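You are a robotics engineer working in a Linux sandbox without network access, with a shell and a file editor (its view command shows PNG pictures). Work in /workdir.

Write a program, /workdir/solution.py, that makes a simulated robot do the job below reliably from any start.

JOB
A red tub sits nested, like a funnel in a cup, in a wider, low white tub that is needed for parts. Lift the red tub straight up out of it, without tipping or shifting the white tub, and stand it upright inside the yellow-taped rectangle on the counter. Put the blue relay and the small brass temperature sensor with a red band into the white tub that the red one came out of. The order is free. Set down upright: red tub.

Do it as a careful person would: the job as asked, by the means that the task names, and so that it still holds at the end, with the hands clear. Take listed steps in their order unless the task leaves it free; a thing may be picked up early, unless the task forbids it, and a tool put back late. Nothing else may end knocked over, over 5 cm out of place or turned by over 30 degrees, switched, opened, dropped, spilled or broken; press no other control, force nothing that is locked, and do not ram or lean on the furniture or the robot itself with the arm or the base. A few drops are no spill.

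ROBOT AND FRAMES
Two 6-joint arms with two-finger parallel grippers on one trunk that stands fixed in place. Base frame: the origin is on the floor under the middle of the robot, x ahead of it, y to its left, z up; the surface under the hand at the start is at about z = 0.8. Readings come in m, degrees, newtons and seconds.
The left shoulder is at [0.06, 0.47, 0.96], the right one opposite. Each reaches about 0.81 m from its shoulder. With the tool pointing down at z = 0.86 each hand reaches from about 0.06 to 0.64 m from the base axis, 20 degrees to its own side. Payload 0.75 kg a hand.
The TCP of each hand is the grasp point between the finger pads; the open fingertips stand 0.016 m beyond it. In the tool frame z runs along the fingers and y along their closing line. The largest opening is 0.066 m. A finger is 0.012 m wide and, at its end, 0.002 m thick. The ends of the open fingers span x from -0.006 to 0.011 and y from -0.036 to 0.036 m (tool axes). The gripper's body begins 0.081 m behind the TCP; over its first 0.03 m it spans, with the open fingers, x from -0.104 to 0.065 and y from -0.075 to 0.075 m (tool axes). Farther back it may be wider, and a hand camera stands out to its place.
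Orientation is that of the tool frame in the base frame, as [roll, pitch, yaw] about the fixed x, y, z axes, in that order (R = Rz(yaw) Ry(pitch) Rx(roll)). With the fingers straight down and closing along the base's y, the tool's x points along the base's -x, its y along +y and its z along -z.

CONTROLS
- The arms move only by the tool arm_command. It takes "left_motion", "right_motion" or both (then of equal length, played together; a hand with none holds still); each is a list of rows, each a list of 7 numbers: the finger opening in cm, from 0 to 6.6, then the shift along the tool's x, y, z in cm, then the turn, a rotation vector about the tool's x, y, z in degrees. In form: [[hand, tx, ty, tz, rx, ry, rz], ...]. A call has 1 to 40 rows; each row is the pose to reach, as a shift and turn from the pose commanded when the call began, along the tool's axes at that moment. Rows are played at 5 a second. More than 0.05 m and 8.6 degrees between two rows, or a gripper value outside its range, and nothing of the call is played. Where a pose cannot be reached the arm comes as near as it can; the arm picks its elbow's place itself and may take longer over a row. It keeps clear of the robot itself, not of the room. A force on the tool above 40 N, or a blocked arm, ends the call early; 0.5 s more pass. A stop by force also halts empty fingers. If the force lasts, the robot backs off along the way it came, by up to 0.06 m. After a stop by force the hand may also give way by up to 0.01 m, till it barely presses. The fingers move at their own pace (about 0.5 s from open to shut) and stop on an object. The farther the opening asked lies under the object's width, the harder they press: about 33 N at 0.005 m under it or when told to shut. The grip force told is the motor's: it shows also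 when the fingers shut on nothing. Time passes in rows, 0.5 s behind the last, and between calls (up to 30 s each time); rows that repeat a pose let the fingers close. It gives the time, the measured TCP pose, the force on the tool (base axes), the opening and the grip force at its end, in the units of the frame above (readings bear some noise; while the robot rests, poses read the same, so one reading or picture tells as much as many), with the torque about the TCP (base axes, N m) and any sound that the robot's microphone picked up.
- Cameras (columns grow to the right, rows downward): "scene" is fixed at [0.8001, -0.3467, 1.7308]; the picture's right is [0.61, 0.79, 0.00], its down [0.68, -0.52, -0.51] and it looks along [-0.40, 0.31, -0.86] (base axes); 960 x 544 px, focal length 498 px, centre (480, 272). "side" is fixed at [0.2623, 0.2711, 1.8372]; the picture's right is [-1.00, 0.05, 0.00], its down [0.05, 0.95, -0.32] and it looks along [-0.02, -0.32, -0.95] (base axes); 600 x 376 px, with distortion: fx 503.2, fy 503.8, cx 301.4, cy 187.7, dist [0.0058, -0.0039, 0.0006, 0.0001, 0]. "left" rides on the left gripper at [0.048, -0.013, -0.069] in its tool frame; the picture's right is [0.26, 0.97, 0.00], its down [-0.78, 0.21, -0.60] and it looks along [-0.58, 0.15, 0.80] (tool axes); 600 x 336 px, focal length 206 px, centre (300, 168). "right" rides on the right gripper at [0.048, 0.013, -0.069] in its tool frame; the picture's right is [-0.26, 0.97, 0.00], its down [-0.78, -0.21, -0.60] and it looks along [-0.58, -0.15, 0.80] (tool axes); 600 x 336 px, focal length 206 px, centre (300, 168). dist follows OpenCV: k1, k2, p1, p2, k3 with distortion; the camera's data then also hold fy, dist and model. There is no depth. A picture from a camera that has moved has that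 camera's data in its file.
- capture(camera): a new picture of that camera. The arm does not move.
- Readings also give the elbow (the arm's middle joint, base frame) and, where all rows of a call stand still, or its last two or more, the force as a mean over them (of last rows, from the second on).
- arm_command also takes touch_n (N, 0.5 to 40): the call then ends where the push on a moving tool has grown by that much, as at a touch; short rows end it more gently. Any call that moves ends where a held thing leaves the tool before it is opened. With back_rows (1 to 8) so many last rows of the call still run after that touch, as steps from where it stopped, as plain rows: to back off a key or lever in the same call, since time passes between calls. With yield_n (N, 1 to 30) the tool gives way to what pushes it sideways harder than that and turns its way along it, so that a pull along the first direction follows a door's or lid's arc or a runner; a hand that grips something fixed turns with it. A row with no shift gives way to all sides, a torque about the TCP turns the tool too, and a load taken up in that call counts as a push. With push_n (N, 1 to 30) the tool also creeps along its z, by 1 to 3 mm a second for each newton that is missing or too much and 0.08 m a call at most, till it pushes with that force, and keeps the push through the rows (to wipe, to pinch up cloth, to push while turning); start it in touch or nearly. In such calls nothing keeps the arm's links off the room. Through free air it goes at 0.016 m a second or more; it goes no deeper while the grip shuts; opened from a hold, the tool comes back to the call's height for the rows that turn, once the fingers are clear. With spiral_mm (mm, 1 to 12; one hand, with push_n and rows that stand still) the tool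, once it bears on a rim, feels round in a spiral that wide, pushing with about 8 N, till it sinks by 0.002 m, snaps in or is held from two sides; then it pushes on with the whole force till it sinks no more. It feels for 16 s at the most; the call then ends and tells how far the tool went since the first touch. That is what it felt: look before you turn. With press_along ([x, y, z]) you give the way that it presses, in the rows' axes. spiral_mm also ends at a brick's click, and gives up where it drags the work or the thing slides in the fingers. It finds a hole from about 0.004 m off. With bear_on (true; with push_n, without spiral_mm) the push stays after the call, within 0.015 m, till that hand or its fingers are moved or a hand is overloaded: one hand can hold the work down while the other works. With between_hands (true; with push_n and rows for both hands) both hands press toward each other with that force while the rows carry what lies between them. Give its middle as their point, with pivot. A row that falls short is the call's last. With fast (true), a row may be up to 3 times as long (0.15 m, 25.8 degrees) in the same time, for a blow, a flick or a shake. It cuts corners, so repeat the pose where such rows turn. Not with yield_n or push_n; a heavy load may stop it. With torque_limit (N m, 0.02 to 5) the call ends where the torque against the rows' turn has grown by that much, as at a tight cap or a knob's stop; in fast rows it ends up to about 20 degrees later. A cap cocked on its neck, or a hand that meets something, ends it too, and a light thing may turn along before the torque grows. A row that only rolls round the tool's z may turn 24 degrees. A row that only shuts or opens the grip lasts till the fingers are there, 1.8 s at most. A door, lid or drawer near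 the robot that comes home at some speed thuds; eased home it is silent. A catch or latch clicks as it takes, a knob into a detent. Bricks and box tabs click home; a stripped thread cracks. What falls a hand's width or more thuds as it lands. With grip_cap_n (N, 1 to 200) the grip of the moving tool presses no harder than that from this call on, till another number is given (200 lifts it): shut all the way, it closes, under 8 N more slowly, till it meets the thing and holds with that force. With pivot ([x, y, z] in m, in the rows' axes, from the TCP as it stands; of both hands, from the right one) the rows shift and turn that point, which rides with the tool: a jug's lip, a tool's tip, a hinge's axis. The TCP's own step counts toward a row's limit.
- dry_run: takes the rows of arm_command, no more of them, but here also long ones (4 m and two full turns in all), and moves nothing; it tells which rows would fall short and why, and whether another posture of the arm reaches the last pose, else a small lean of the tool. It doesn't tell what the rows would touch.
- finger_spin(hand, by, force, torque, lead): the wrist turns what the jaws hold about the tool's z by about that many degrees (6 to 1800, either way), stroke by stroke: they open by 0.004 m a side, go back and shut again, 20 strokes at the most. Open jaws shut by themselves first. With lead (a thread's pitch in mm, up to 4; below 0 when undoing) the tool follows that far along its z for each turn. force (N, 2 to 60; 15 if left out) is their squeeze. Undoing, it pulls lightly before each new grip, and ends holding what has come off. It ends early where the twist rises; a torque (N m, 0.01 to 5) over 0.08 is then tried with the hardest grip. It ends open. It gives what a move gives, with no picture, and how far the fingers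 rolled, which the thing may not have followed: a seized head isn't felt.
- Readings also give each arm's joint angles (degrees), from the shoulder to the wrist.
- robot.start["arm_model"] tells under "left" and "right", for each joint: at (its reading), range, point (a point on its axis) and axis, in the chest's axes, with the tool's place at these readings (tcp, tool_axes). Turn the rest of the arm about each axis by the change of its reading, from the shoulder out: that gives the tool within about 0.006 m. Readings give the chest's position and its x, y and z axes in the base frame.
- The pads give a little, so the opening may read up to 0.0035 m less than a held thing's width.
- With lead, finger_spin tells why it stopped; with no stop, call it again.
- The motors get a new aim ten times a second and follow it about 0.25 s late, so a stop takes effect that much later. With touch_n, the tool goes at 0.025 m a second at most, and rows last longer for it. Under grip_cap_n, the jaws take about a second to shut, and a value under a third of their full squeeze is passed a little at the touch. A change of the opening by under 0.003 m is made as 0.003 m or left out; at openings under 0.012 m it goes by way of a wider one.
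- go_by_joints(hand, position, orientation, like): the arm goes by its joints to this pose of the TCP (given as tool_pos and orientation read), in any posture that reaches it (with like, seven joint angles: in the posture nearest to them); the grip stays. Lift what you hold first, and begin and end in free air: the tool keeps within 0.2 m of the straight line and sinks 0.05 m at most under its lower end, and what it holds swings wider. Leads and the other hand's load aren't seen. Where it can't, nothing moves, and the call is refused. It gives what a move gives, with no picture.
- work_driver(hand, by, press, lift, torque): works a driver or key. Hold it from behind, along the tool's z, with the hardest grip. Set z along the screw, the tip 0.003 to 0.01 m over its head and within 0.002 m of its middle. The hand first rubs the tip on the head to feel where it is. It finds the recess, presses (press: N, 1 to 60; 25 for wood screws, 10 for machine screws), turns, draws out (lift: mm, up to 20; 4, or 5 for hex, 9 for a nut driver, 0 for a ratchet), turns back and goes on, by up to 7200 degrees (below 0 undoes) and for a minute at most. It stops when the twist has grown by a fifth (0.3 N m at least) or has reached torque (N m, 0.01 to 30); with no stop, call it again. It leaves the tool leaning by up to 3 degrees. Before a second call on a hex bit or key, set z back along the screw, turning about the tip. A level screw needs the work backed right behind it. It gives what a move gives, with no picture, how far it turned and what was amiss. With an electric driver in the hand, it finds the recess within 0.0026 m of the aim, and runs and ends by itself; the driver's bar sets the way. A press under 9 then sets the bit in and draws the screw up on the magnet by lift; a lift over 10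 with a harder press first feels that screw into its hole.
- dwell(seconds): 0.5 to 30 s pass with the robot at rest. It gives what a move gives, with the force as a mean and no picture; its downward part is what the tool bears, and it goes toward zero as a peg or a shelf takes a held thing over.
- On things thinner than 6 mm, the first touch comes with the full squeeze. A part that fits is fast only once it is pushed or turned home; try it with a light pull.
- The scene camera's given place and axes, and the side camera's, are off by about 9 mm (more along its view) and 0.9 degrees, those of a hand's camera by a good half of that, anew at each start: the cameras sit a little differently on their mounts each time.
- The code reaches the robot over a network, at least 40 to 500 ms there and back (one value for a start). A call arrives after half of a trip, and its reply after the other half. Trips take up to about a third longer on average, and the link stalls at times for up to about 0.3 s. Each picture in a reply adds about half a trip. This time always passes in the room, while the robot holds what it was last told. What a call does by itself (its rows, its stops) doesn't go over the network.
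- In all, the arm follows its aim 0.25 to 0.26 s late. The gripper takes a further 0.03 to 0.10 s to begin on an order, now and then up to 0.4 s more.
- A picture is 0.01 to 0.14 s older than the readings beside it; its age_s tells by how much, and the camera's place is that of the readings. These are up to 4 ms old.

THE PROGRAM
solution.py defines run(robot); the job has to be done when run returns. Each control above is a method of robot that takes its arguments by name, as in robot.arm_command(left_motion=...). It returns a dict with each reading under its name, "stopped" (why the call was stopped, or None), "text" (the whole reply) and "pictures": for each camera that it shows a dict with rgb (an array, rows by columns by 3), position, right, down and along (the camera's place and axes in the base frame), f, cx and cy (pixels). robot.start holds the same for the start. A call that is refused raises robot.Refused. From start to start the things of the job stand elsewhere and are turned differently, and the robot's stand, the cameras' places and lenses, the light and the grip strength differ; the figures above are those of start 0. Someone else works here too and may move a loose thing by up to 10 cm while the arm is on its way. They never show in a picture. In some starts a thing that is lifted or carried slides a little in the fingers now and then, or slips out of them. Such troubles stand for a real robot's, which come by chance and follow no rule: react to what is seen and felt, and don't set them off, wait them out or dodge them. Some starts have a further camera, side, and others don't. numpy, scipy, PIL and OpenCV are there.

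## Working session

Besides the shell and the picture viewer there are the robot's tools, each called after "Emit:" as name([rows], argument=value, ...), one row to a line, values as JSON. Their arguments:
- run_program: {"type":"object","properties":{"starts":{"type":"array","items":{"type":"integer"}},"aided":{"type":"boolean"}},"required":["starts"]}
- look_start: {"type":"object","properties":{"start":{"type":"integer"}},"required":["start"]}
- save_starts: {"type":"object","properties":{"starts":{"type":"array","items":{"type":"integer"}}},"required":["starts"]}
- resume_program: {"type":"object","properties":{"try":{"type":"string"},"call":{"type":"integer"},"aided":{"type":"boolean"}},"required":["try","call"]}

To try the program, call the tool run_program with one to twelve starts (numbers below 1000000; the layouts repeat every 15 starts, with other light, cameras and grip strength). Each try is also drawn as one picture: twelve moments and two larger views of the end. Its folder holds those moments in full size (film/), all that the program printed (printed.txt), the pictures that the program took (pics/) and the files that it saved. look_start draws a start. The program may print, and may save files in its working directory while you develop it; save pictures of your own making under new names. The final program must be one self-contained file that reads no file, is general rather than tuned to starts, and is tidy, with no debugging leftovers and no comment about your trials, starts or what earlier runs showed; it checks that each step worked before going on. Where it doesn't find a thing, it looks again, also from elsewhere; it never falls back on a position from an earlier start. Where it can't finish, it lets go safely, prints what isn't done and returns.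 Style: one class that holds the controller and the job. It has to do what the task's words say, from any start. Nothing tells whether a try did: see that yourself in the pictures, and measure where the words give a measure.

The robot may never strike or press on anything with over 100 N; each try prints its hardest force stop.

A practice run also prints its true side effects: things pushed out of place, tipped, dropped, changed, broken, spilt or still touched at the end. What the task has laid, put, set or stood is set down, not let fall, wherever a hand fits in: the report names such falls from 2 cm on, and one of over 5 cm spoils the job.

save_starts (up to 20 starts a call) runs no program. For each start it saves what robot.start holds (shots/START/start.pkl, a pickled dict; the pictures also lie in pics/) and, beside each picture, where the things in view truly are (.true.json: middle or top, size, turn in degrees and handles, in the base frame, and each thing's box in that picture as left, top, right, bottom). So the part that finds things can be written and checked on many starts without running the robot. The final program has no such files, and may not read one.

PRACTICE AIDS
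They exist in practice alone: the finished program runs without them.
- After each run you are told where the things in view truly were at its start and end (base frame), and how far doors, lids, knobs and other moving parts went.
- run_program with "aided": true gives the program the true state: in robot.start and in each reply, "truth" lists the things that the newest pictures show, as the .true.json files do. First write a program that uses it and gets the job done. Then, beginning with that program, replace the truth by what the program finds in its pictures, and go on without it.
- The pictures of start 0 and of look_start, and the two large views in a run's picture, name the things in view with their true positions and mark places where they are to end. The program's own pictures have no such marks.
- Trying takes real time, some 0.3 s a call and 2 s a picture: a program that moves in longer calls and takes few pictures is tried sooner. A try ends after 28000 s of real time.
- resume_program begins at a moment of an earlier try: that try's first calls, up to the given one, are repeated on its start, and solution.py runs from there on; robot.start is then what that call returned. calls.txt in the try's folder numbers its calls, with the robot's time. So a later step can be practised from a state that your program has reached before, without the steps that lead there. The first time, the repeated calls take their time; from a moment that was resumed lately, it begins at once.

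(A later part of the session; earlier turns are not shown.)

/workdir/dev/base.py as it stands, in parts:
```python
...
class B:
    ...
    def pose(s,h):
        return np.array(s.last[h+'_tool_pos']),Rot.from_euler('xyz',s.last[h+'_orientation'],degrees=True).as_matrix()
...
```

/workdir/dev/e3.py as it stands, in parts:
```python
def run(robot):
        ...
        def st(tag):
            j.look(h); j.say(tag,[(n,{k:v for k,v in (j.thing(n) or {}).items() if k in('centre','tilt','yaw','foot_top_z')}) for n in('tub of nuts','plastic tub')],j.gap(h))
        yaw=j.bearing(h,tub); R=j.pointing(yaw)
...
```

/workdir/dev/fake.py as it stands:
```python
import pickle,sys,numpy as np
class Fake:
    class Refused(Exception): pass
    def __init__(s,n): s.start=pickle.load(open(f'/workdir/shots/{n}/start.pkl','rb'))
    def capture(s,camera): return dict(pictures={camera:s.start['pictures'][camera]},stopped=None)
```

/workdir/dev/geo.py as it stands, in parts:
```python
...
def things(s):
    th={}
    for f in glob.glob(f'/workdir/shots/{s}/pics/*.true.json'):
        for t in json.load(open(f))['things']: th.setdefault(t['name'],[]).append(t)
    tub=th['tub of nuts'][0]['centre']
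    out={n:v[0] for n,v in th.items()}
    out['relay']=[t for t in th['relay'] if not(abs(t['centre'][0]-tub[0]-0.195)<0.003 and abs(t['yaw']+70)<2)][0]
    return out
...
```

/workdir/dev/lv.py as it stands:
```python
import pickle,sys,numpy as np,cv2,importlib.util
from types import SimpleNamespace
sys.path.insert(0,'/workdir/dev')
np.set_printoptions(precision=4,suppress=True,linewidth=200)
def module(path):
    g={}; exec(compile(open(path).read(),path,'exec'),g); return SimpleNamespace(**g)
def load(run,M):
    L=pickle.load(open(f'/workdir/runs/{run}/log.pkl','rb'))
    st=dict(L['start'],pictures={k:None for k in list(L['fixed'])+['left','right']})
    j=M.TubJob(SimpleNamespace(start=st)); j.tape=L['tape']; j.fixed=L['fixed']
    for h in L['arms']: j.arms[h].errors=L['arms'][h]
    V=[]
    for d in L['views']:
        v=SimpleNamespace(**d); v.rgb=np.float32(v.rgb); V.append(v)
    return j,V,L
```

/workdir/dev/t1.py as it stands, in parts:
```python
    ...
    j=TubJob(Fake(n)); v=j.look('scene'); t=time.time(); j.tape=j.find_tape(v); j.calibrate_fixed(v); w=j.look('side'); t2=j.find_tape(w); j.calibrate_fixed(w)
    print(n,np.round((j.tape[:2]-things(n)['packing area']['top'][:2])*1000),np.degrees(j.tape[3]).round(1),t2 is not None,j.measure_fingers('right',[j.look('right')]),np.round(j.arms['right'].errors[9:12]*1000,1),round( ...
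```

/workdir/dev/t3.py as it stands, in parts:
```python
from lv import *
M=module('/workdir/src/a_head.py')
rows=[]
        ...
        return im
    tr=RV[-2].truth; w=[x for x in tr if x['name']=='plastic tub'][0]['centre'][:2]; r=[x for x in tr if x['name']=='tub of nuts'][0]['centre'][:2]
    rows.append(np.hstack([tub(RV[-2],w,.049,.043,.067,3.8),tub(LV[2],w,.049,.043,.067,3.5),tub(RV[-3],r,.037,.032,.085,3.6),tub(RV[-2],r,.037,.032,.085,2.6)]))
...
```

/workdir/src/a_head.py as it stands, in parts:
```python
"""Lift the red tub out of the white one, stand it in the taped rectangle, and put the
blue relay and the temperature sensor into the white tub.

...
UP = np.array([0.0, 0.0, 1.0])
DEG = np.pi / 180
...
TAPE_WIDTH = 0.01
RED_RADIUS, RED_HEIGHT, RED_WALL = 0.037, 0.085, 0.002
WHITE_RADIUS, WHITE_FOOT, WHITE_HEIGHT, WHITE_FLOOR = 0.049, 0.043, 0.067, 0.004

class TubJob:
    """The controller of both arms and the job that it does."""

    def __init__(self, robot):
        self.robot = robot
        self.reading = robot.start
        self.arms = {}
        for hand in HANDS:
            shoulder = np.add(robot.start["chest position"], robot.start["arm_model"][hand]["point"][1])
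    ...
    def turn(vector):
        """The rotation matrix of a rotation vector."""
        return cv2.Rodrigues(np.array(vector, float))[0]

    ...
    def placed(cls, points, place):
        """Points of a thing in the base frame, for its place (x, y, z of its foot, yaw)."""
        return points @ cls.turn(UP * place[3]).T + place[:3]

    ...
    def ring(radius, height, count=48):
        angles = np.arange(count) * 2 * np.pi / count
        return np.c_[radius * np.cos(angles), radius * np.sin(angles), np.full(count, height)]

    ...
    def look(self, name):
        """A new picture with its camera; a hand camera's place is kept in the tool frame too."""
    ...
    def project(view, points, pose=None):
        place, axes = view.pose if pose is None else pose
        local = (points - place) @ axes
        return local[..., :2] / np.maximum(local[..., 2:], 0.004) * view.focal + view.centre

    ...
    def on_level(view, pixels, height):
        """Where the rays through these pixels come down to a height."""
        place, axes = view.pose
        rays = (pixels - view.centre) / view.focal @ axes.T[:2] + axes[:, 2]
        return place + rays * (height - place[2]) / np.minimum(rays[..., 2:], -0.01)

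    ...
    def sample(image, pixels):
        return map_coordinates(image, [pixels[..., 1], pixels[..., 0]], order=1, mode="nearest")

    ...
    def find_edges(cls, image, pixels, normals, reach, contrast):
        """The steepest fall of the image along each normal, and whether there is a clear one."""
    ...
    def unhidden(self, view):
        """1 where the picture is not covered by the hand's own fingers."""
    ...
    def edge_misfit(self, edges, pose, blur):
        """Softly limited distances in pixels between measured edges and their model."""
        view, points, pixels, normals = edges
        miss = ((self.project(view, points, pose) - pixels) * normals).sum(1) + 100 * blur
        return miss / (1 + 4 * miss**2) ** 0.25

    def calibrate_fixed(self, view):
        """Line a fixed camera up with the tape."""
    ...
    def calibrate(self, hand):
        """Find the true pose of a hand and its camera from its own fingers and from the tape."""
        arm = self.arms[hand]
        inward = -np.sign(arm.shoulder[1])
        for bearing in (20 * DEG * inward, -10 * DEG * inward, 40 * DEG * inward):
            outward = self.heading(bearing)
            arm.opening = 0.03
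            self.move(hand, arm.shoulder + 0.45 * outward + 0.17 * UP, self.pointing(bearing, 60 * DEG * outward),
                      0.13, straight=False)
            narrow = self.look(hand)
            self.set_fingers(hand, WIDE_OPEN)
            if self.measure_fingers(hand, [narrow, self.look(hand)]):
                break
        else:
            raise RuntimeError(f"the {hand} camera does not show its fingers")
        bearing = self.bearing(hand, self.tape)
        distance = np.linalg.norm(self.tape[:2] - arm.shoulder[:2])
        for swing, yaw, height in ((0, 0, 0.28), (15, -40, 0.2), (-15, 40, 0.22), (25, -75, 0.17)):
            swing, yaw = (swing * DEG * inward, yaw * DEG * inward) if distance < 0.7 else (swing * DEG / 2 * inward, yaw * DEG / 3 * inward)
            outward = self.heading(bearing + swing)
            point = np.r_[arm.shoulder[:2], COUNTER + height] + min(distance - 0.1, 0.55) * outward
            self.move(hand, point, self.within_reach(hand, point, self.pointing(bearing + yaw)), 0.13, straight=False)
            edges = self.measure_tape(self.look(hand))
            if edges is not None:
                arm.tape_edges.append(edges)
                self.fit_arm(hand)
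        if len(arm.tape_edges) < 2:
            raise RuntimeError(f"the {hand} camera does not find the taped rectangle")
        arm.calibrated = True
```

View /workdir/pics/t2.png

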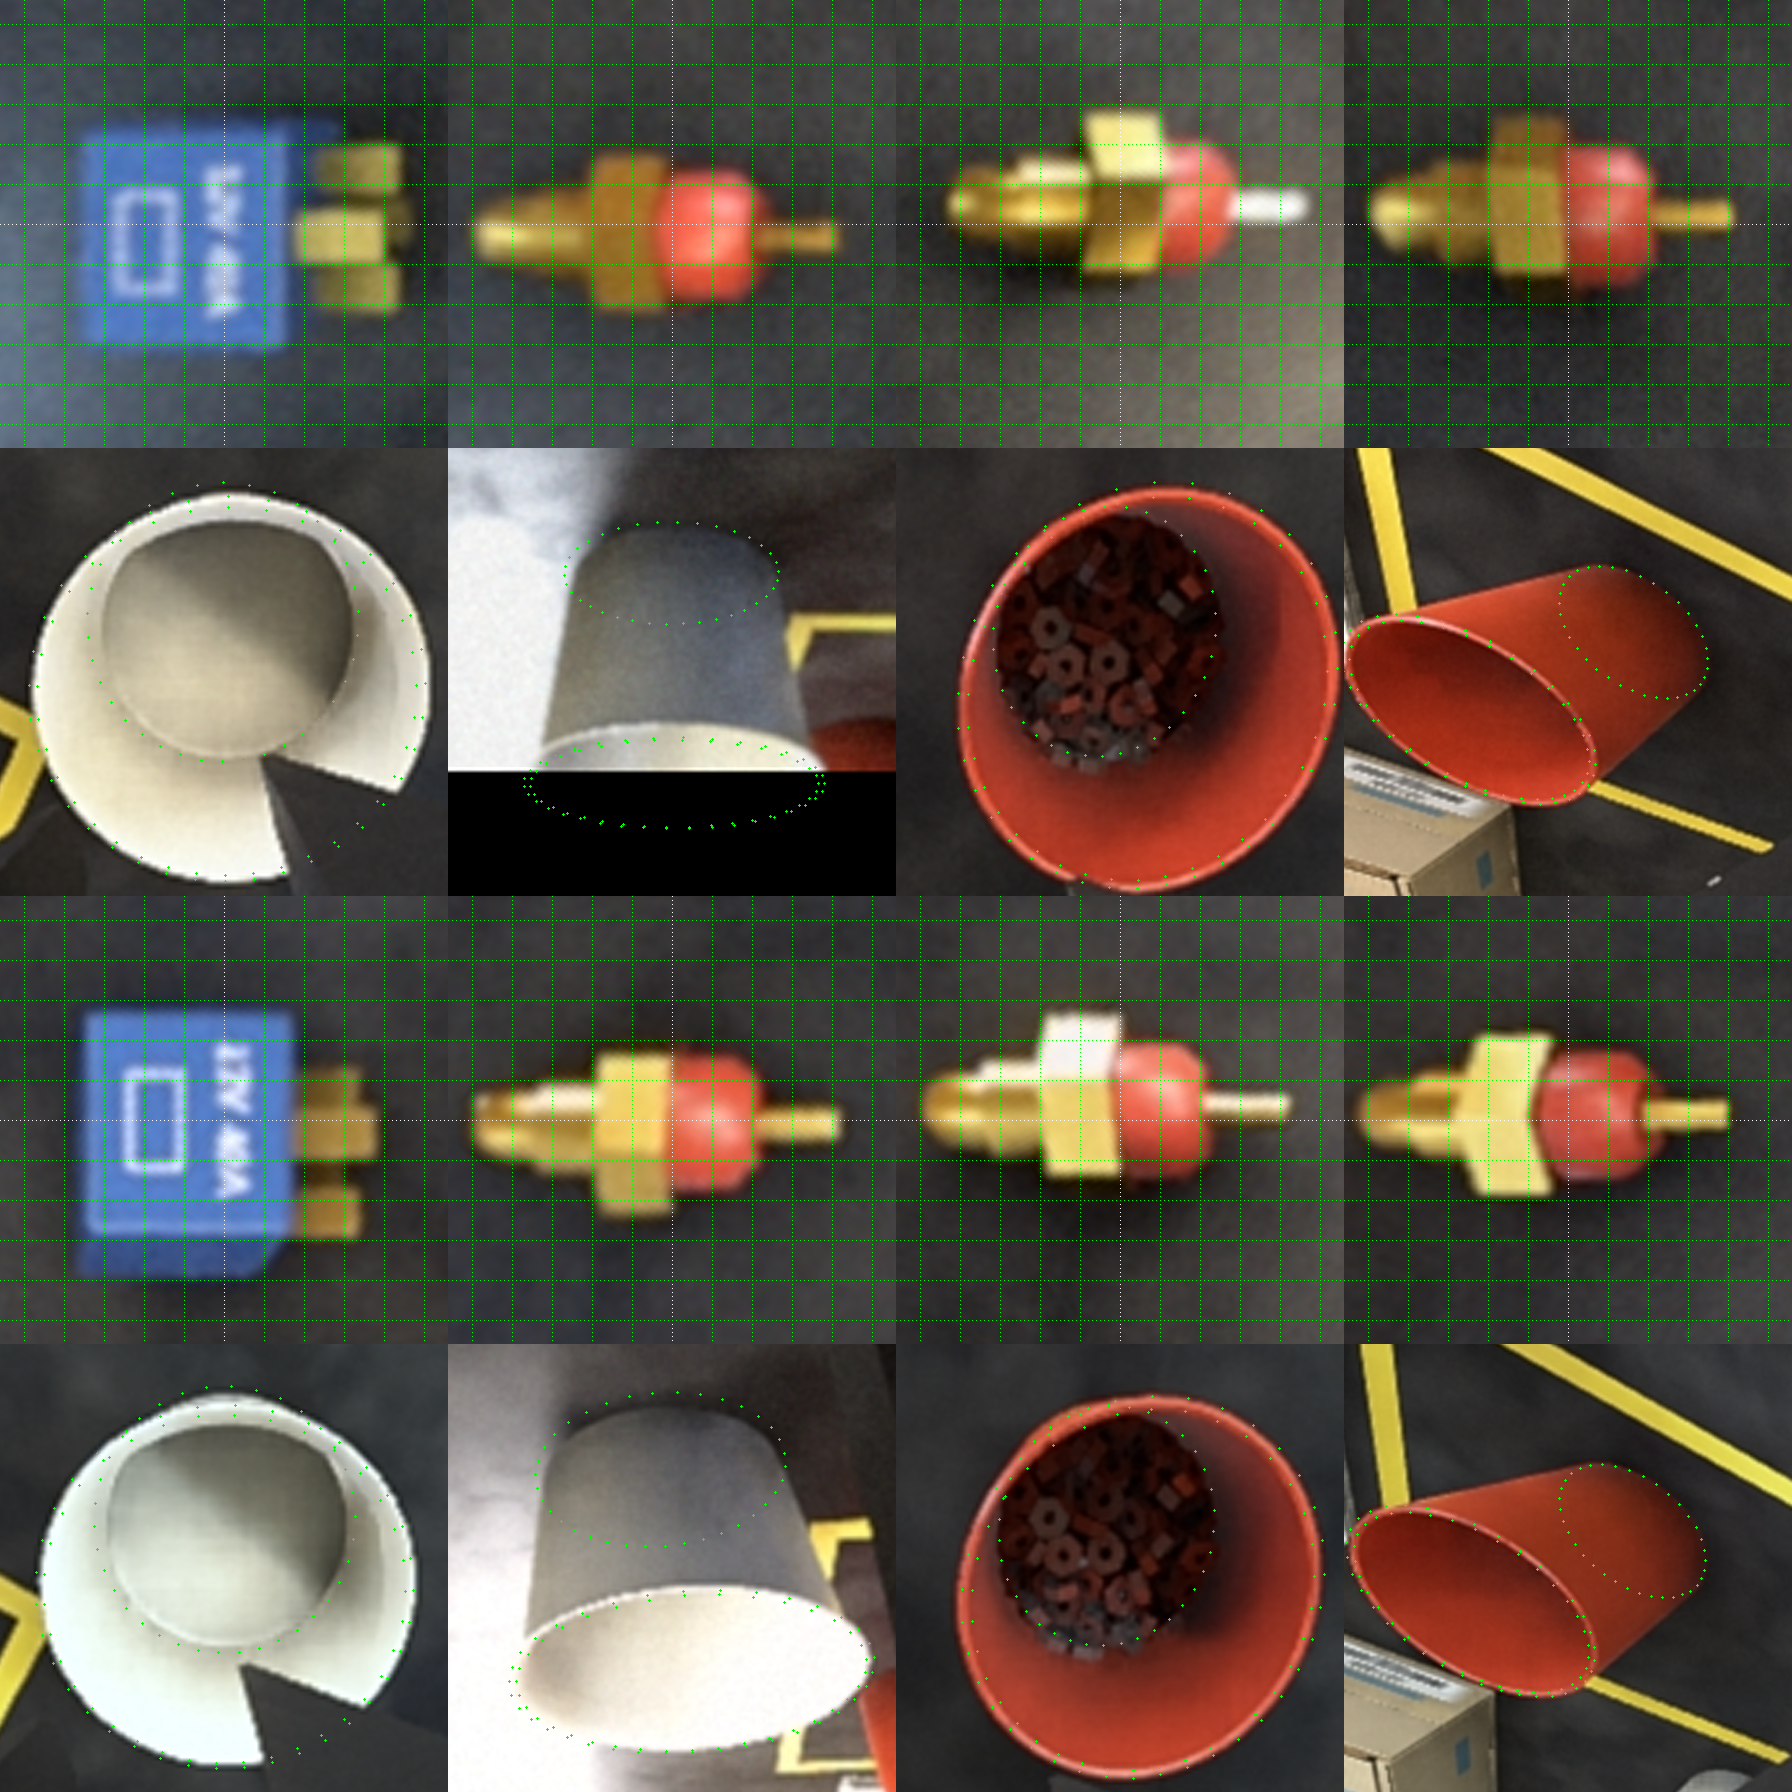

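```bash
cd /workdir && python - <<'E'
s=open('src/a_head.py').read()
old=s[s.index("RED_RADIUS, RED_HEIGHT, RED_WALL"):s.index("class TubJob")]
new='''RED_TUB, WHITE_TUB, RELAY, SENSOR = "red tub", "white tub", "blue relay", "temperature sensor"
TUBS = {RED_TUB: SimpleNamespace(radius=0.037, foot=0.032, height=0.085),
        WHITE_TUB: SimpleNamespace(radius=0.0487, foot=0.04, height=0.067)}
WALL, FLOOR = 0.002, 0.004
# Tints: red over green, green over blue, and whiteness.
RED, BRASS, BLUE, WHITE = (0.33, 0.03, 0), (0.08, 0.17, 0), (-0.09, -0.18, 0), (0, 0, 0.55)
# A part lies along its y axis. Its pieces: tint, number of sides, and (y, distance of the sides) in mm.
PARTS = {SENSOR: SimpleNamespace(width=0.021, height=0.018, tip_height=0.003, pieces=[
             (BRASS, 10, [(-19.5, 3), (-17.5, 4.5), (-12, 6.2), (-4.5, 6.2)]), (BRASS, 6, [(-4.5, 9.5), (4.5, 9.5)]),
             (RED, 10, [(4.5, 7.8), (13, 7.8), (16, 5)]), (BRASS, 6, [(16, 1.9), (26, 1.9)])]),
         RELAY: SimpleNamespace(width=0.028, height=0.026, tip_height=0.013, pieces=[
             (BLUE, 4, [(-13, 13.5), (13, 13.5)]), (BRASS, 8, [(13, 9), (23.5, 9)])])}


class Unfinished(Exception):
    """A step of the job could not be done."""


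'''
new=new[:new.index('class Unfinished')]
s=s.replace(old,new)
s=s.replace('''            swing, yaw = (swing * DEG * inward, yaw * DEG * inward) if distance < 0.7 else (swing * DEG / 2 * inward, yaw * DEG / 3 * inward)
''','''            swing, yaw = np.radians([swing, yaw]) * inward * (1 if distance < 0.7 else 0.4)
''')
open('src/a_head.py','w').write(s)
E
cat > src/b_see.py <<'E'

    # ---------------------------------------------------------------- perception

    @classmethod
    def pieces(cls, name):
        """The convex pieces by which a thing is seen, as (tint, corners) about the middle of its foot."""
        if name in TUBS:
            tub = TUBS[name]
            mouth, foot = cls.ring(tub.radius, tub.height, 24), cls.ring(tub.foot, 0, 24)
            return [(WHITE, mouth) if name == WHITE_TUB else (RED, np.vstack([mouth, foot]))]
        pieces = []
        for tint, sides, profile in PARTS[name].pieces:
            section = cls.ring(1 / np.cos(np.pi / sides), 0, sides) @ cls.turn(UP * np.pi / sides)
            corners = np.vstack([section[:, [0, 2, 1]] * size + [0, along, 0] for along, size in profile])
            pieces.append((tint, corners / 1000 + UP * PARTS[name].height / 2))
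        return pieces

    @staticmethod
    def tints(view):
        red, green, blue = np.moveaxis(view.rgb, 2, 0)
        total = red + green + blue + 60
        return np.dstack([(red - green) / total, (green - blue) / total, view.rgb.min(2) / 255])

    def from_above(self, view, image, middle, count, step):
        """An image laid out on a level grid round a point, where the view shows it, and the grid."""
        offsets = np.arange(-count, count + 1) * step
        grid = middle + np.dstack([*np.meshgrid(offsets, offsets), np.zeros((len(offsets),) * 2)])
        pixels = np.float32(np.clip(self.project(view, grid), -9, 9999))
        shown = cv2.remap(self.unhidden(view), pixels, None, cv2.INTER_LINEAR) > 0.99
        return cv2.remap(image, pixels, None, cv2.INTER_LINEAR), shown, grid

    def match(self, view, tints, name, guess):
        """Fit a thing's drawn look to the picture near a guess of its foot: (likeness up to 1, place)."""
        pieces = self.pieces(name)
        step, count = (0.0007, 70) if name in PARTS else (0.002, 65)
        level = guess[2] + np.mean(pieces[0][1][:, 2])
        seen, shown, grid = self.from_above(view, tints, np.r_[guess[:2], level], count, step)
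        channels = np.array(pieces[0][0]) != 0
        blur = max(0.8, 0.9 * np.linalg.norm(view.pose[0] - guess) / view.focal[0] / step)
        if name == RED_TUB:
            shown &= seen[..., 2] < 0.4
        band = cv2.getStructuringElement(cv2.MORPH_ELLIPSE, (19, 19))

        def place(change):
            return np.r_[guess[:2] + change[:2] * step, guess[2], change[2] * 5 * DEG]

        def unlike(change):
            drawn = np.zeros(seen.shape, np.uint8) + 100
            shapes = [(tint, self.placed(corners, place(change))) for tint, corners in pieces]
            for tint, corners in sorted(shapes, key=lambda shape: -np.linalg.norm(shape[1].mean(0) - view.pose[0])):
                flat = (self.on_level(view, self.project(view, corners), level) - grid[0, 0])[:, :2] / step
                cv2.fillConvexPoly(drawn, cv2.convexHull(np.int32(np.clip(flat, -999, 999) * 16)),
                                   [100 + 250 * value for value in tint], cv2.LINE_AA, 4)
            inside = np.any(drawn != 100, axis=2)
            near = (cv2.dilate(np.uint8(inside), band) > 0) & shown
            share = np.sum(inside & shown) / max(inside.sum(), 1)
            if share < 0.3:
                return 0.0
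            model = (cv2.GaussianBlur(np.float32(drawn), (0, 0), blur)[near][:, channels] - 100) / 250
            actual = seen[near][:, channels]
            model, actual = model - model.mean(0), actual - actual.mean(0)
            common, strength = np.sum(model * actual), np.sum(model**2) + 1e-9
            likeness = common / np.sqrt(strength * np.sum(actual**2) + 1e-9)
            return -likeness * np.clip(common / strength / 0.45, 0, 1) * min(1, 0.6 + share / 2)

        yaws = np.arange(0, 72, 4) if name in PARTS else [0]
        starts = sorted((np.array([0.0, 0.0, yaw]) for yaw in yaws), key=unlike)
        starts = starts[:1] + [start for start in starts if 8 < abs(start[2] - starts[0][2]) < 64][:2]
        fits = [minimize(unlike, start, method="Nelder-Mead", options=dict(
            initial_simplex=start + 5 * np.eye(4, 3) - 1, xatol=0.15, fatol=0.001, maxfev=130)) for start in starts]
        best = min(fits, key=lambda fit: fit.fun)
        return -best.fun, place(best.x)

    def candidates(self, view, name, middle, radius):
        """The fits, as (likeness, place), at the most striking patches of a thing's tint round a point."""
        tint, corners = self.pieces(name)[2 if name == SENSOR else 0]
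        size, step = np.ptp(corners[:, 0]), 0.003
        height = TUBS[name].height if name in TUBS else PARTS[name].height / 2
        tints = self.tints(view)
        key = np.float32((1, -1, 0) if name == SENSOR else tint)
        strength = np.minimum(tints @ (key / np.float32(key @ tint)), 1.3)
        seen, shown, grid = self.from_above(view, strength, middle[:3] + UP * height, int(radius / step) + 30, step)

        def mean(width):
            return (cv2.GaussianBlur(seen * shown, (0, 0), width / step)
                    / (cv2.GaussianBlur(np.float32(shown), (0, 0), width / step) + 0.05))

        contrast = (mean(0.25 * size) - mean(0.8 * size)) * shown
        contrast *= np.linalg.norm(grid[..., :2] - middle[:2], axis=2) < radius
        peaks = (contrast == cv2.dilate(contrast, np.ones((int(size / step) | 1,) * 2))) & (contrast > 0.08)
        best = grid[peaks][np.argsort(-contrast[peaks])[:10 if name == SENSOR else 4]]
        return [self.match(view, tints, name, point - UP * height) for point in best]

    def fit_rim(self, view, name, place):
        """A tub's place refined by the edge of its rim, or None if no such rim shows there."""
        tub = TUBS[name]
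        image = view.rgb.min(2) if name == WHITE_TUB else view.rgb[..., 0] - view.rgb[..., 1]
        outward = self.ring(1, 0, 90)
        outward = outward[outward @ (view.pose[0] - place[:3]) < tub.radius + 0.01]
        rim = place[:3] + UP * tub.height + tub.radius * outward
        change = np.zeros(3)
        for reach in (14, 6, 3):
            points = rim + [*change[:2], 0]
            normals = self.normals(view, points, np.cross(UP, outward))
            pixels, clear = self.find_edges(image, self.project(view, points), normals, reach, 20)
            clear &= self.sample(self.unhidden(view), pixels) > 0.99

            def misfit(change):
                edges = (view, rim[clear] + [*change[:2], 0], pixels[clear], normals[clear])
                return np.r_[self.edge_misfit(edges, view.pose, change[2]), change / [0.02, 0.02, 0.007]]

            fit = least_squares(misfit, change, x_scale=0.01)
            change = fit.x
        return place + [*change[:2], 0, 0] if np.sum(abs(fit.fun[:-3]) < 0.7) >= 24 else None
E
cat > dev/t4.py <<'E'
from lv import *
import time,os
from fake import Fake
from geo import things
from multiprocessing import Pool
os.system('cat ../src/a_head.py ../src/b_see.py > /tmp/m.py')
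M=module('/tmp/m.py'); cv2.setNumThreads(1)
def true_place(t,name):
    y=np.radians(t['yaw']); c=np.array(t['centre']); off={M.RELAY:-0.0045,M.SENSOR:-0.005}.get(name,0)
    return np.r_[c[:2]+off*np.array([-np.sin(y),np.cos(y)]),t['foot_top_z'][0],y]
NAMES={M.RELAY:'relay',M.SENSOR:'temperature sensor',M.RED_TUB:'tub of nuts',M.WHITE_TUB:'plastic tub'}
def rep(c,tp):
    good=[x for x in c if np.linalg.norm(x[1][:2]-tp[:2])<0.03]; bad=[x for x in c if np.linalg.norm(x[1][:2]-tp[:2])>=0.03]
    s=''
    if good:
        g=max(good,key=lambda x:x[0]); e=g[1]-tp; s+=f'{g[0]:.2f} ({e[0]*1000:5.1f},{e[1]*1000:5.1f},{(np.degrees(e[3])+180)%360-180:4.0f})'
    else: s+='--------- none --------'
    if bad:
        b=max(bad,key=lambda x:x[0]); s+=f' F{b[0]:.2f}@({b[1][0]:.2f},{b[1][1]:5.2f})'
    else: s+=' '*19
    return s
def one(n):
    j=M.TubJob(Fake(n)); T=things(n); j.tape=np.r_[T['packing area']['top'],np.pi/2]; out=[]
    for cam in j.fixed:
        v=j.look(cam); j.calibrate_fixed(v); s=f'{n:2d} {cam:5s}'; t0=time.time()
        for name in(M.RED_TUB,M.RELAY,M.SENSOR):
            tp=true_place(T[NAMES[name]],name)
            s+=' | '+rep(j.candidates(v,name,np.array([0.42,0,0.8]),0.4),tp)
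        out.append(s+f' {time.time()-t0:.1f}s')
    return '\n'.join(out)
if __name__=='__main__':
    with Pool(os.cpu_count()) as p: print('\n'.join(p.map(one,range(20))))
E
cd dev && nproc && time OMP_NUM_THREADS=1 python t4.py
```

```text
2
 0 scene | 0.78 (-14.5,  8.1,  72) F0.15@(0.67,-0.02) | 0.83 (  1.3,  1.3, -88) F0.72@(0.61,-0.17) | 0.28 ( -1.1, 24.1, 158) F0.59@(0.64, 0.10) 6.7s
 0 side  | 0.80 ( -0.9, -1.0,  97) F0.18@(0.53, 0.25) | 0.94 (  2.1,  0.0,   0) F0.78@(0.56, 0.28) | 0.90 ( -0.1,  3.2,   1) F0.76@(0.65, 0.09) 7.2s
 1 scene | 0.78 (  0.4,  9.7,  57) F0.19@(0.20, 0.46) | 0.95 (  1.2,  0.4,   2) F0.68@(0.58,-0.19) | 0.84 (  1.8, -0.5,   0) F0.62@(0.76, 0.01) 7.2s
 1 side  | 0.82 ( -3.0, -2.2,  64) F0.16@(0.75, 0.01) | 0.94 (  1.2, -0.7,  -2) F0.72@(0.58,-0.17) | 0.95 (  2.0, -1.0,  -1) F0.72@(0.75, 0.09) 7.1s
 2 scene | 0.91 (  1.8,  8.8,  56) F0.20@(0.85, 0.17) | 0.92 ( -0.1, -0.4,  -4) F0.75@(0.25, 0.13) | 0.95 ( -1.9,  0.6,   1) F0.80@(0.70, 0.08) 8.5s
 2 side  | 0.81 ( -0.9, -1.0, 117) F0.32@(0.83, 0.05) | 0.94 (  0.7,  0.1,  -1) F0.71@(0.65,-0.16) | 0.94 ( -2.6, -0.2,  -1) F0.67@(0.70, 0.09) 7.1s
 3 scene | 0.90 ( -0.5, -4.6,  84) F0.12@(0.75, 0.01) | 0.95 (  0.1,  0.8,  -0) F0.69@(0.70,-0.16) | 0.86 ( -2.2, -2.1,  -0) F0.81@(0.74, 0.09) 7.0s
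 3 side  | 0.85 ( -0.1,  5.1, 110) F0.21@(0.76,-0.02) | 0.97 ( -0.2,  2.1,  -3) F0.75@(0.58,-0.17) | 0.96 ( -1.9, -1.4,  -1) F0.62@(0.74, 0.08) 7.4s
 4 scene | 0.83 ( -3.5,-19.8,  74) F0.14@(0.66, 0.06) | 0.87 (  0.9,  0.3,   5) F0.72@(0.60,-0.17) | 0.94 (  0.7,  1.6,   1) F0.61@(0.66,-0.04) 7.0s
 4 side  | 0.81 ( -1.2,  1.0,  66)                    | 0.94 (  1.9, -1.3,   0) F0.74@(0.61,-0.16) | 0.94 (  0.8,  1.5,  -1) F0.68@(0.66,-0.03) 6.4s
 5 scene | 0.75 ( -4.0, -6.8, 110) F0.11@(0.67, 0.03) | 0.93 (  0.8,  0.8,  -0) F0.70@(0.61,-0.16) | 0.86 ( -1.8, -0.7,   2) F0.80@(0.65, 0.09) 7.6s
 5 side  | 0.80 (  2.4, -0.2,  88) F0.25@(0.78, 0.05) | 0.96 (  0.8,  0.1,  -0) F0.65@(0.50,-0.12) | 0.94 ( -1.1, -0.5,   0) F0.74@(0.65, 0.10) 7.6s
 6 scene | 0.92 ( -1.8,  7.2,  98) F0.14@(0.77, 0.05) | 0.86 (  1.1, -0.7,  -3) F0.73@(0.48,-0.23) | 0.90 ( -1.4,  1.6,   1) F0.61@(0.66,-0.04) 7.3s
 6 side  | 0.81 ( -0.4, -0.6,  75) F0.47@(0.67,-0.06) | 0.90 (  1.8, -1.1,  -4) F0.74@(0.49,-0.21) | 0.84 ( -3.0, -0.7,   3) F0.77@(0.64, 0.03) 7.4s
 7 scene | 0.85 ( -4.9,  6.4,  91) F0.10@(0.68,-0.07) | 0.94 ( -0.2, -0.2,   3) F0.76@(0.53, 0.30) | 0.79 ( -2.1,  1.5,   5) F0.60@(0.66, 0.01) 7.4s
 7 side  | 0.79 ( -2.6, -0.9,  99) F0.25@(0.64,-0.02) | 0.93 ( -0.5,  0.4,   1) F0.81@(0.53, 0.31) | 0.92 ( -1.8, -0.0,   1) F0.68@(0.65, 0.09) 8.0s
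 8 scene | 0.94 ( -0.6,  6.9, 100) F0.15@(0.82, 0.09) | 0.96 ( -0.9,  0.6,  -2) F0.70@(0.65,-0.19) | 0.90 ( -0.5, -1.9,  -1) F0.64@(0.71, 0.01) 7.7s
 8 side  | 0.86 ( -4.0,  1.7, 108) F0.24@(0.70,-0.01) | 0.95 (  0.3, -0.6,  -4) F0.74@(0.66,-0.17) | 0.85 ( -2.7, -3.6,  11) F0.64@(0.69, 0.10) 8.1s
 9 scene | 0.81 ( -5.4,  7.6,  82) F0.09@(0.73,-0.10) | 0.94 (  0.7,  0.1,  -1) F0.60@(0.25, 0.40) | 0.89 (  0.0, -0.5,  -1) F0.63@(0.70, 0.01) 7.7s
 9 side  | 0.79 (  0.4, -0.3, 118) F0.23@(0.69,-0.02) | 0.93 (  1.9, -1.2,   0) F0.75@(0.54,-0.16) | 0.87 ( -0.7, -2.6,  -3) F0.72@(0.69, 0.09) 7.9s
10 scene | 0.71 (  0.2, 12.5,  37) F0.15@(0.77, 0.08) | 0.95 ( -0.4,  1.1,   0) F0.78@(0.60,-0.20) | 0.88 ( -2.5, -0.6,  -1) F0.69@(0.65, 0.01) 8.3s
10 side  | 0.85 ( -4.1,  2.8, 108) F0.25@(0.65,-0.01) | 0.94 (  0.5, -0.5,  -5) F0.74@(0.61,-0.17) | 0.94 ( -0.9, -1.7,  -2) F0.59@(0.66, 0.00) 8.2s
11 scene | 0.81 (  0.0, -7.1, 111) F0.25@(0.83,-0.01) | 0.93 ( -0.2, -0.3,  -0) F0.68@(0.48,-0.31) | 0.92 (  0.1, -1.7,  -0) F0.81@(0.70, 0.04) 7.0s
11 side  | 0.86 ( -2.8,  1.2,  97) F0.25@(0.71,-0.07) | 0.84 (  4.6,  0.9, -83) F0.76@(0.59, 0.26) | 0.95 (  1.4, -3.0,  -3) F0.60@(0.71,-0.05) 8.6s
12 scene | 0.70 ( -5.3,  7.6, 105) F0.11@(0.54, 0.24) | 0.56 (-13.1, 19.5,-165) F0.72@(0.49, 0.24) | --------- none -------- F0.63@(0.65, 0.01) 7.7s
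12 side  | 0.83 ( -0.8,  0.6,  90)                    | 0.95 ( -0.5,  0.3,  -2) F0.73@(0.61,-0.16) | 0.92 ( -2.0,  0.6,   3) F0.46@(0.41,-0.14) 6.0s
13 scene | 0.78 ( -4.7,  1.2, 109) F0.13@(0.72,-0.02) | 0.89 ( -0.9,  1.3, -15) F0.82@(0.58, 0.31) | 0.93 (  1.1,  2.2,  -1) F0.57@(0.70,-0.03) 7.0s
13 side  | 0.83 ( -3.5,  2.3, 103) F0.24@(0.71,-0.01) | 0.93 ( -0.5,  0.0,  -3) F0.74@(0.53,-0.17) | 0.95 (  2.7,  0.0,  -0) F0.58@(0.71, 0.00) 7.7s
14 scene | 0.80 ( -4.0,  4.0,  91) F0.10@(0.77,-0.10) | 0.60 ( -9.9,  1.9, 177) F0.70@(0.71,-0.23) | 0.92 (  0.6,  1.2,  -2) F0.57@(0.76,-0.04) 7.2s
14 side  | 0.81 (  1.8,  1.5, 121) F0.17@(0.75,-0.06) | 0.96 ( -1.1,  0.7,  -2) F0.68@(0.69,-0.21) | 0.94 (  1.1,  1.6,   0) F0.64@(0.75, 0.05) 6.5s
15 scene | 0.77 ( -2.9, -9.1,  98) F0.15@(0.55, 0.28) | 0.90 (  0.7, -0.6,  -1) F0.66@(0.44,-0.18) | 0.94 ( -0.7,  2.1,  -1) F0.84@(0.64, 0.09) 7.3s
15 side  | 0.79 ( -0.2, -1.0,  97) F0.28@(0.66,-0.01) | 0.85 (  4.0,  1.9, -83) F0.75@(0.49,-0.16) | 0.79 ( -3.1,  1.9,   8) F0.78@(0.64, 0.09) 8.3s
16 scene | 0.92 ( -1.9, -2.9,  82) F0.14@(0.76, 0.04) | 0.91 (  1.4,  0.1,  -0) F0.67@(0.71,-0.16) | 0.50 ( 19.6,-13.9,-144) F0.58@(0.76,-0.03) 6.8s
16 side  | 0.76 ( -1.6, -2.2,  92) F0.24@(0.76,-0.01) | 0.94 (  2.0, -0.7,  -2) F0.74@(0.58,-0.17) | 0.88 (  1.6, -2.2,  -1) F0.67@(0.74, 0.08) 7.5s
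17 scene | 0.76 (  0.9,  9.6,  94) F0.52@(0.22, 0.34) | 0.94 ( -0.2,  1.2,  -1) F0.65@(0.53,-0.19) | 0.93 ( -2.0,  0.3,  -2) F0.63@(0.71, 0.01) 7.7s
17 side  | 0.81 ( -3.3, -1.7,  78) F0.20@(0.70, 0.01) | 0.95 (  1.9,  0.5,  -0) F0.72@(0.66,-0.16) | 0.93 ( -1.6, -0.2,   0) F0.70@(0.70, 0.09) 6.5s
18 scene | 0.79 (  1.4,  6.8, 106) F0.07@(0.70,-0.08) | 0.95 (  0.3,  1.1,  -1) F0.51@(0.64, 0.26) | 0.69 (  1.1, -0.7, -22) F0.63@(0.75, 0.09) 7.3s
18 side  | 0.83 ( -3.1,  2.6,  84) F0.26@(0.76,-0.01) | 0.97 ( -0.2,  0.6,  -1) F0.74@(0.71,-0.17) | 0.94 ( -1.8, -1.7,  -1) F0.59@(0.75, 0.09) 7.8s
19 scene | 0.77 ( -3.7,  6.2, 109) F0.10@(0.67,-0.06) | 0.42 ( -2.2,  8.0, 166) F0.72@(0.61,-0.18) | 0.89 (  0.3,  2.7,   4) F0.60@(0.65, 0.01) 7.1s
19 side  | 0.79 (  1.2,  1.2,  93) F0.16@(0.61,-0.01) | 0.95 (  0.6, -1.3,  -0) F0.73@(0.59,-0.16) | 0.90 (  0.7,  1.8,  -3) F0.65@(0.64, 0.08) 6.7s
real	2m42.254s
user	4m50.435s
sys	0m1.006s
```

```bash
cd /workdir && python - <<'E'
s=open('src/a_head.py').read()
old=s[s.index("             (BRASS, 10, [(-19.5"):s.index("         RELAY: SimpleNamespace")]
s=s.replace(old,'''             (RED, 10, [(4.5, 7.8), (13, 7.8), (16, 5)]), (BRASS, 6, [(16, 1.9), (26, 1.9)]),
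             (BRASS, 6, [(-4.5, 9.5), (4.5, 9.5)]), (BRASS, 10, [(-19.5, 3), (-17.5, 4.5), (-12, 6.2), (-4.5, 6.2)])]),
''')
open('src/a_head.py','w').write(s)
s=open('src/b_see.py').read()
old=s[s.index("    def match("):s.index("    def fit_rim(")]
new='''    def match(self, view, tints, name, guess):
        """Fit a thing's drawn look to the picture, from a guess of the ground below its first piece.

        Returns the likeness (up to 1) and the thing's place.
        """
        pieces = self.pieces(name)
        pivot = pieces[0][1].mean(0)
        level = guess[2] + pivot[2]
        step, count = (0.001, 46) if name in PARTS else (0.0025, 50)
        seen, shown, grid = self.from_above(view, tints, np.r_[guess[:2], level], count, step)
        if name == RED_TUB:
            shown &= seen[..., 2] < 0.4
        amounts = {tint: self.amount(seen, tint) for tint, _ in pieces[:2 if name == SENSOR else 1]}
        channels = np.array(pieces[0][0]) != 0
        blur = max(0.7, 0.9 * np.linalg.norm(view.pose[0] - guess) / view.focal[0] / step)
        band = cv2.getStructuringElement(cv2.MORPH_ELLIPSE, (13, 13))

        def place(change):
            yaw = change[2] * 7.5 * DEG
            return np.r_[guess[:2] + change[:2] * step - (self.turn(UP * yaw) @ pivot)[:2], guess[2], yaw]

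        def unlike(change):
            drawn, trial = np.full(seen.shape, 100, np.uint8), place(change)
            shapes = [(tint, self.placed(corners, trial)) for tint, corners in pieces]
            for tint, corners in sorted(shapes, key=lambda shape: -np.linalg.norm(shape[1].mean(0) - view.pose[0])):
                flat = (self.on_level(view, self.project(view, corners), level) - grid[0, 0])[:, :2] / step
                cv2.fillConvexPoly(drawn, cv2.convexHull(np.int32(np.clip(flat, -999, 999) * 16)),
                                   [100 + 250 * value for value in tint], cv2.LINE_AA, 4)
            inside = np.any(drawn != 100, axis=2)
            share = np.sum(inside & shown) / max(inside.sum(), 1)
            if share < 0.3:
                return 0.0
            near = (cv2.dilate(np.uint8(inside), band) > 0) & shown
            model = (cv2.GaussianBlur(np.float32(drawn), (0, 0), blur)[near] - 100) / 250
            trust = min(1, 0.6 + share / 2)
            for tint, amount in amounts.items():
                expected = self.amount(model, tint)
                trust *= min(1, expected @ amount[near] / (0.33 * expected @ expected + 1e-9))
            model, actual = model[:, channels], seen[near][:, channels]
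            model, actual = model - model.mean(0), actual - actual.mean(0)
            return -trust * np.sum(model * actual) / np.sqrt(np.sum(model**2) * np.sum(actual**2) + 1e-9)

        def refine(start):
            return minimize(unlike, start, method="Nelder-Mead", options=dict(
                initial_simplex=start + 4 * np.eye(4, 3) - 1, xatol=0.15, fatol=0.002, maxfev=100)).x

        best = np.zeros(3)
        for _ in range(2):
            best = refine(min((best + [0, 0, yaw] for yaw in range(0, 48 if name in PARTS else 1, 3)), key=unlike))
        if name == RELAY:
            best = min([best] + [refine(best + [0, 0, yaw]) for yaw in (-12, 12)], key=unlike)
        return -unlike(best), place(best)

    def candidates(self, view, name, middle, radius):
        """The fits, as (likeness, place), at the most striking patches of a thing's tint round a point."""
        tint, corners = self.pieces(name)[0]
        size, step, rise = np.ptp(corners[:, 0]), 0.003, UP * corners[:, 2].mean()
        tints = self.tints(view)
        seen, shown, grid = self.from_above(view, self.amount(tints, tint), middle[:3] + rise,
                                            int(radius / step) + 30, step)

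        def mean(width):
            return (cv2.GaussianBlur(seen * shown, (0, 0), width / step)
                    / (cv2.GaussianBlur(np.float32(shown), (0, 0), width / step) + 0.05))

        contrast = (mean(0.25 * size) - mean(0.8 * size)) * shown
        peaks = (contrast == cv2.dilate(contrast, np.ones((int(1.5 * size / step) | 1,) * 2))) & (contrast > 0.08)
        peaks &= np.linalg.norm(grid[..., :2] - middle[:2], axis=2) < radius
        best = grid[peaks][np.argsort(-contrast[peaks])[:10 if name == SENSOR else 4]]
        return [self.match(view, tints, name, point - rise) for point in best]

'''
s=s.replace(old,new)
s=s.replace('''    def from_above(''','''    @staticmethod
    def amount(tints, tint):
        """How much of one tint there is in each of these, from 0 to 1."""
        tint = np.float32(tint)
        along = tints @ tint
        across = tints[..., 0] * tint[1] - tints[..., 1] * tint[0]
        return np.clip((along - 1.3 * abs(across)) / (tint @ tint), 0, 1)

    def from_above(''')
open('src/b_see.py','w').write(s)
E
cd dev; time OMP_NUM_THREADS=1 python t4.py
```

```text
 0 scene | 0.75 (-14.2,  6.7, 106) F0.18@(0.66,-0.01) | 0.83 (  1.4,  1.1, -89)                    | 0.78 ( -1.1,  2.8,   2) F0.20@(0.65, 0.01) 2.4s
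 0 side  | 0.79 ( -1.1, -1.1,  54) F0.21@(0.65, 0.01) | 0.94 (  2.1,  0.1,   0)                    | 0.91 ( -0.1,  3.0,   0) F0.48@(0.45,-0.13) 2.4s
 1 scene | 0.76 (  0.1,  9.0,  42) F0.10@(0.75,-0.03) | 0.95 (  1.4,  0.3,   3)                    | 0.85 (  1.9, -0.6,  -0) F0.15@(0.53,-0.10) 2.6s
 1 side  | 0.81 ( -2.3, -1.2,  45) F0.16@(0.74, 0.01) | 0.95 (  0.9, -0.7,  -3)                    | 0.95 (  1.9, -0.8,  -1) F0.26@(0.54,-0.13) 2.1s
 2 scene | 0.92 (  1.7,  8.1, 136) F0.11@(0.22, 0.19) | 0.92 ( -0.2, -0.2,  -3) F0.59@(0.63, 0.08) | 0.95 ( -2.0,  0.7,   1) F0.37@(0.20, 0.30) 3.0s
 2 side  | 0.80 ( -1.0, -0.8,  88) F0.21@(0.67,-0.02) | 0.94 (  0.6,  0.2,  -1)                    | 0.95 ( -2.7, -0.2,  -1) F0.39@(0.49,-0.13) 2.1s
 3 scene | 0.90 (  0.1, -4.8,  13) F0.16@(0.75, 0.03) | 0.95 (  0.3,  0.9,  -1)                    | 0.86 ( -2.1, -1.8,  -1) F0.32@(0.54,-0.18) 2.3s
 3 side  | 0.83 ( -0.6,  5.1, 114) F0.20@(0.76,-0.01) | 0.97 ( -0.1,  2.0,  -4)                    | 0.96 ( -1.9, -1.4,  -0) F0.07@(0.74, 0.08) 2.1s
 4 scene | 0.81 ( -3.8,-20.4,  48) F0.15@(0.65, 0.06) | 0.86 (  0.9,  0.5,   4) F0.33@(0.18, 0.16) | 0.93 (  0.5,  1.6,   0) F0.11@(0.38,-0.24) 3.3s
 4 side  | 0.79 (  0.1,  0.7,  62)                    | 0.95 (  2.0, -1.1,   0) F0.12@(0.18, 0.28) | 0.95 (  0.6,  1.4,  -1) F0.16@(0.40,-0.14) 2.1s
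 5 scene | 0.73 ( -3.4, -6.5,  55) F0.13@(0.67, 0.03) | 0.93 (  0.8,  1.0,   0)                    | 0.85 ( -1.7, -0.6,   2) F0.28@(0.65, 0.09) 2.4s
 5 side  | 0.79 (  1.7, -0.3, 101) F0.15@(0.63,-0.01) | 0.82 (  3.8,  3.9,-177)                    | 0.94 ( -1.1, -0.5,   0) F0.43@(0.45,-0.14) 2.4s
 6 scene | 0.91 ( -1.3,  7.0, 122) F0.12@(0.66,-0.07) | 0.85 (  1.1, -1.1,  -3)                    | 0.90 ( -1.2,  1.4,   1) F0.10@(0.38,-0.15) 2.2s
 6 side  | 0.79 ( -0.4, -0.5,  69) F0.50@(0.67,-0.06) | 0.90 (  1.8, -1.2,  -4)                    | 0.84 ( -2.7, -0.7,   3) F0.36@(0.64, 0.03) 2.1s
 7 scene | 0.83 ( -4.4,  5.9,  92) F0.09@(0.67,-0.04) | 0.94 ( -0.2, -0.3,   3)                    | 0.79 ( -1.9,  1.5,   3) F0.17@(0.42,-0.08) 2.5s
 7 side  | 0.77 ( -2.7, -0.6, 101) F0.31@(0.64,-0.01) | 0.94 ( -0.4,  0.4,   1)                    | 0.93 ( -1.6, -0.2,   1) F0.24@(0.44,-0.12) 2.5s
 8 scene | 0.93 ( -0.2,  7.2, 106) F0.07@(0.71,-0.03) | 0.96 ( -1.0,  0.6,  -3)                    | 0.90 ( -0.4, -1.9,  -1) F0.11@(0.43,-0.10) 2.5s
 8 side  | 0.84 ( -3.3,  1.2, 121) F0.32@(0.70,-0.01) | 0.95 (  0.3, -0.4,  -4)                    | 0.85 ( -2.8, -3.8,  12) F0.19@(0.47,-0.12) 2.3s
 9 scene | 0.79 ( -4.9,  7.3,  90) F0.11@(0.73,-0.10) | 0.93 (  0.8,  0.0,  -1)                    | 0.89 ( -0.1, -0.6,  -0) F0.12@(0.70, 0.02) 2.7s
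 9 side  | 0.77 ( -0.4, -0.5, 102) F0.27@(0.68,-0.02) | 0.93 (  1.8, -1.1,   0)                    | 0.88 ( -0.6, -2.6,  -2) F0.24@(0.69, 0.08) 2.3s
10 scene | 0.71 (  0.5, 10.0, 158) F0.11@(0.65,-0.00) | 0.95 ( -0.4,  1.5,  -0)                    | 0.88 ( -2.7, -0.7,   0) F0.31@(0.64, 0.08) 2.6s
10 side  | 0.83 ( -4.2,  2.9, 110) F0.29@(0.65,-0.01) | 0.94 (  0.5, -0.1,  -5)                    | 0.94 ( -0.9, -1.7,  -2) F0.42@(0.64, 0.08) 2.5s
11 scene | 0.80 (  0.7, -7.2,  38) F0.10@(0.69,-0.02) | 0.93 ( -0.3, -0.2,  -0)                    | 0.91 ( -0.1, -1.7,   0) F0.44@(0.50,-0.23) 2.5s
11 side  | 0.84 ( -3.8,  1.3, 121) F0.25@(0.70,-0.06) | 0.94 (  2.7, -0.2,   3)                    | 0.95 (  1.5, -3.0,  -4) F0.23@(0.48,-0.16) 2.2s
12 scene | 0.67 ( -4.5,  7.1,  47) F0.10@(0.68,-0.08) | 0.52 (-13.1, 20.3,-160)                    | --------- none -------- F0.12@(0.65, 0.02) 2.2s
12 side  | 0.81 ( -0.4,  0.8,  58)                    | 0.78 ( -5.1,  2.5, 175) F0.13@(0.18, 0.28) | 0.92 ( -1.8,  0.6,   3) F0.09@(0.40,-0.15) 1.9s
13 scene | 0.76 ( -4.5,  0.5, 139) F0.16@(0.72,-0.01) | 0.89 ( -0.9,  1.3, -14)                    | 0.93 (  1.0,  2.1,  -0) F0.27@(0.69, 0.08) 2.4s
13 side  | 0.81 ( -3.2,  2.7, 109) F0.26@(0.70,-0.01) | 0.93 ( -0.4,  0.0,  -2)                    | 0.95 (  2.7,  0.0,   0) F0.16@(0.48,-0.11) 2.1s
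14 scene | 0.79 ( -3.5,  3.4, 101) F0.13@(0.76,-0.07) | 0.57 ( -9.8,  3.3,  88)                    | 0.92 (  0.5,  1.0,  -2) F0.20@(0.44,-0.09) 2.3s
14 side  | 0.80 (  1.2,  1.2,  74) F0.17@(0.74,-0.06) | 0.97 ( -1.1,  0.8,  -3)                    | 0.94 (  1.0,  1.6,   0) F0.46@(0.55,-0.18) 2.4s
15 scene | 0.75 ( -3.0, -8.5, 125) F0.14@(0.67, 0.04) | 0.89 (  0.7, -0.6,  -2)                    | 0.94 ( -0.5,  2.3,  -0) F0.30@(0.64, 0.08) 2.2s
15 side  | 0.77 (  0.8, -1.4,  75) F0.41@(0.65,-0.01) | 0.90 (  2.3,  0.0,   4)                    | 0.80 ( -2.8,  1.9,   8) F0.28@(0.64, 0.08) 2.1s
16 scene | 0.91 ( -2.0, -2.4,  51) F0.15@(0.76, 0.04) | 0.91 (  1.5,  0.3,   0)                    | 0.88 (  2.0, -1.9,  -1) F0.06@(0.51,-0.17) 1.9s
16 side  | 0.74 ( -1.2, -2.4,  95) F0.26@(0.76,-0.01) | 0.95 (  2.0, -0.7,  -1)                    | 0.88 (  1.7, -2.0,  -1) F0.13@(0.74, 0.08) 2.3s
17 scene | 0.73 (  1.0, 10.4, 131) F0.09@(0.68,-0.05) | 0.94 ( -0.3,  1.1,  -2)                    | 0.93 ( -2.1,  0.4,  -1) F0.23@(0.20, 0.29) 2.3s
17 side  | 0.79 ( -3.2, -0.6,  77) F0.25@(0.70, 0.01) | 0.95 (  2.0,  0.4,  -0)                    | 0.92 ( -1.3, -0.2,   0) F0.30@(0.70, 0.09) 2.1s
18 scene | 0.77 (  1.4,  6.1,  41) F0.09@(0.74,-0.03) | 0.95 (  0.4,  1.0,  -0)                    | 0.69 (  1.4, -0.0, -21) F0.18@(0.54, 0.01) 2.3s
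18 side  | 0.81 ( -3.2,  2.6, 119) F0.31@(0.75,-0.01) | 0.97 ( -0.2,  0.7,  -2)                    | 0.94 ( -1.9, -1.8,  -1) F0.44@(0.74, 0.08) 2.1s
19 scene | 0.76 ( -4.0,  7.1, 135) F0.11@(0.65,-0.03) | 0.31 ( -0.9,  5.7, 175)                    | 0.89 (  0.4,  2.6,   5) F0.20@(0.65, 0.01) 2.3s
19 side  | 0.78 (  0.3,  1.3,  94) F0.21@(0.64,-0.01) | 0.95 (  0.9, -1.4,   0)                    | 0.91 (  0.5,  1.8,  -2) F0.47@(0.44,-0.13) 2.0s
real	0m53.163s
user	1m32.948s
sys	0m0.803s
```

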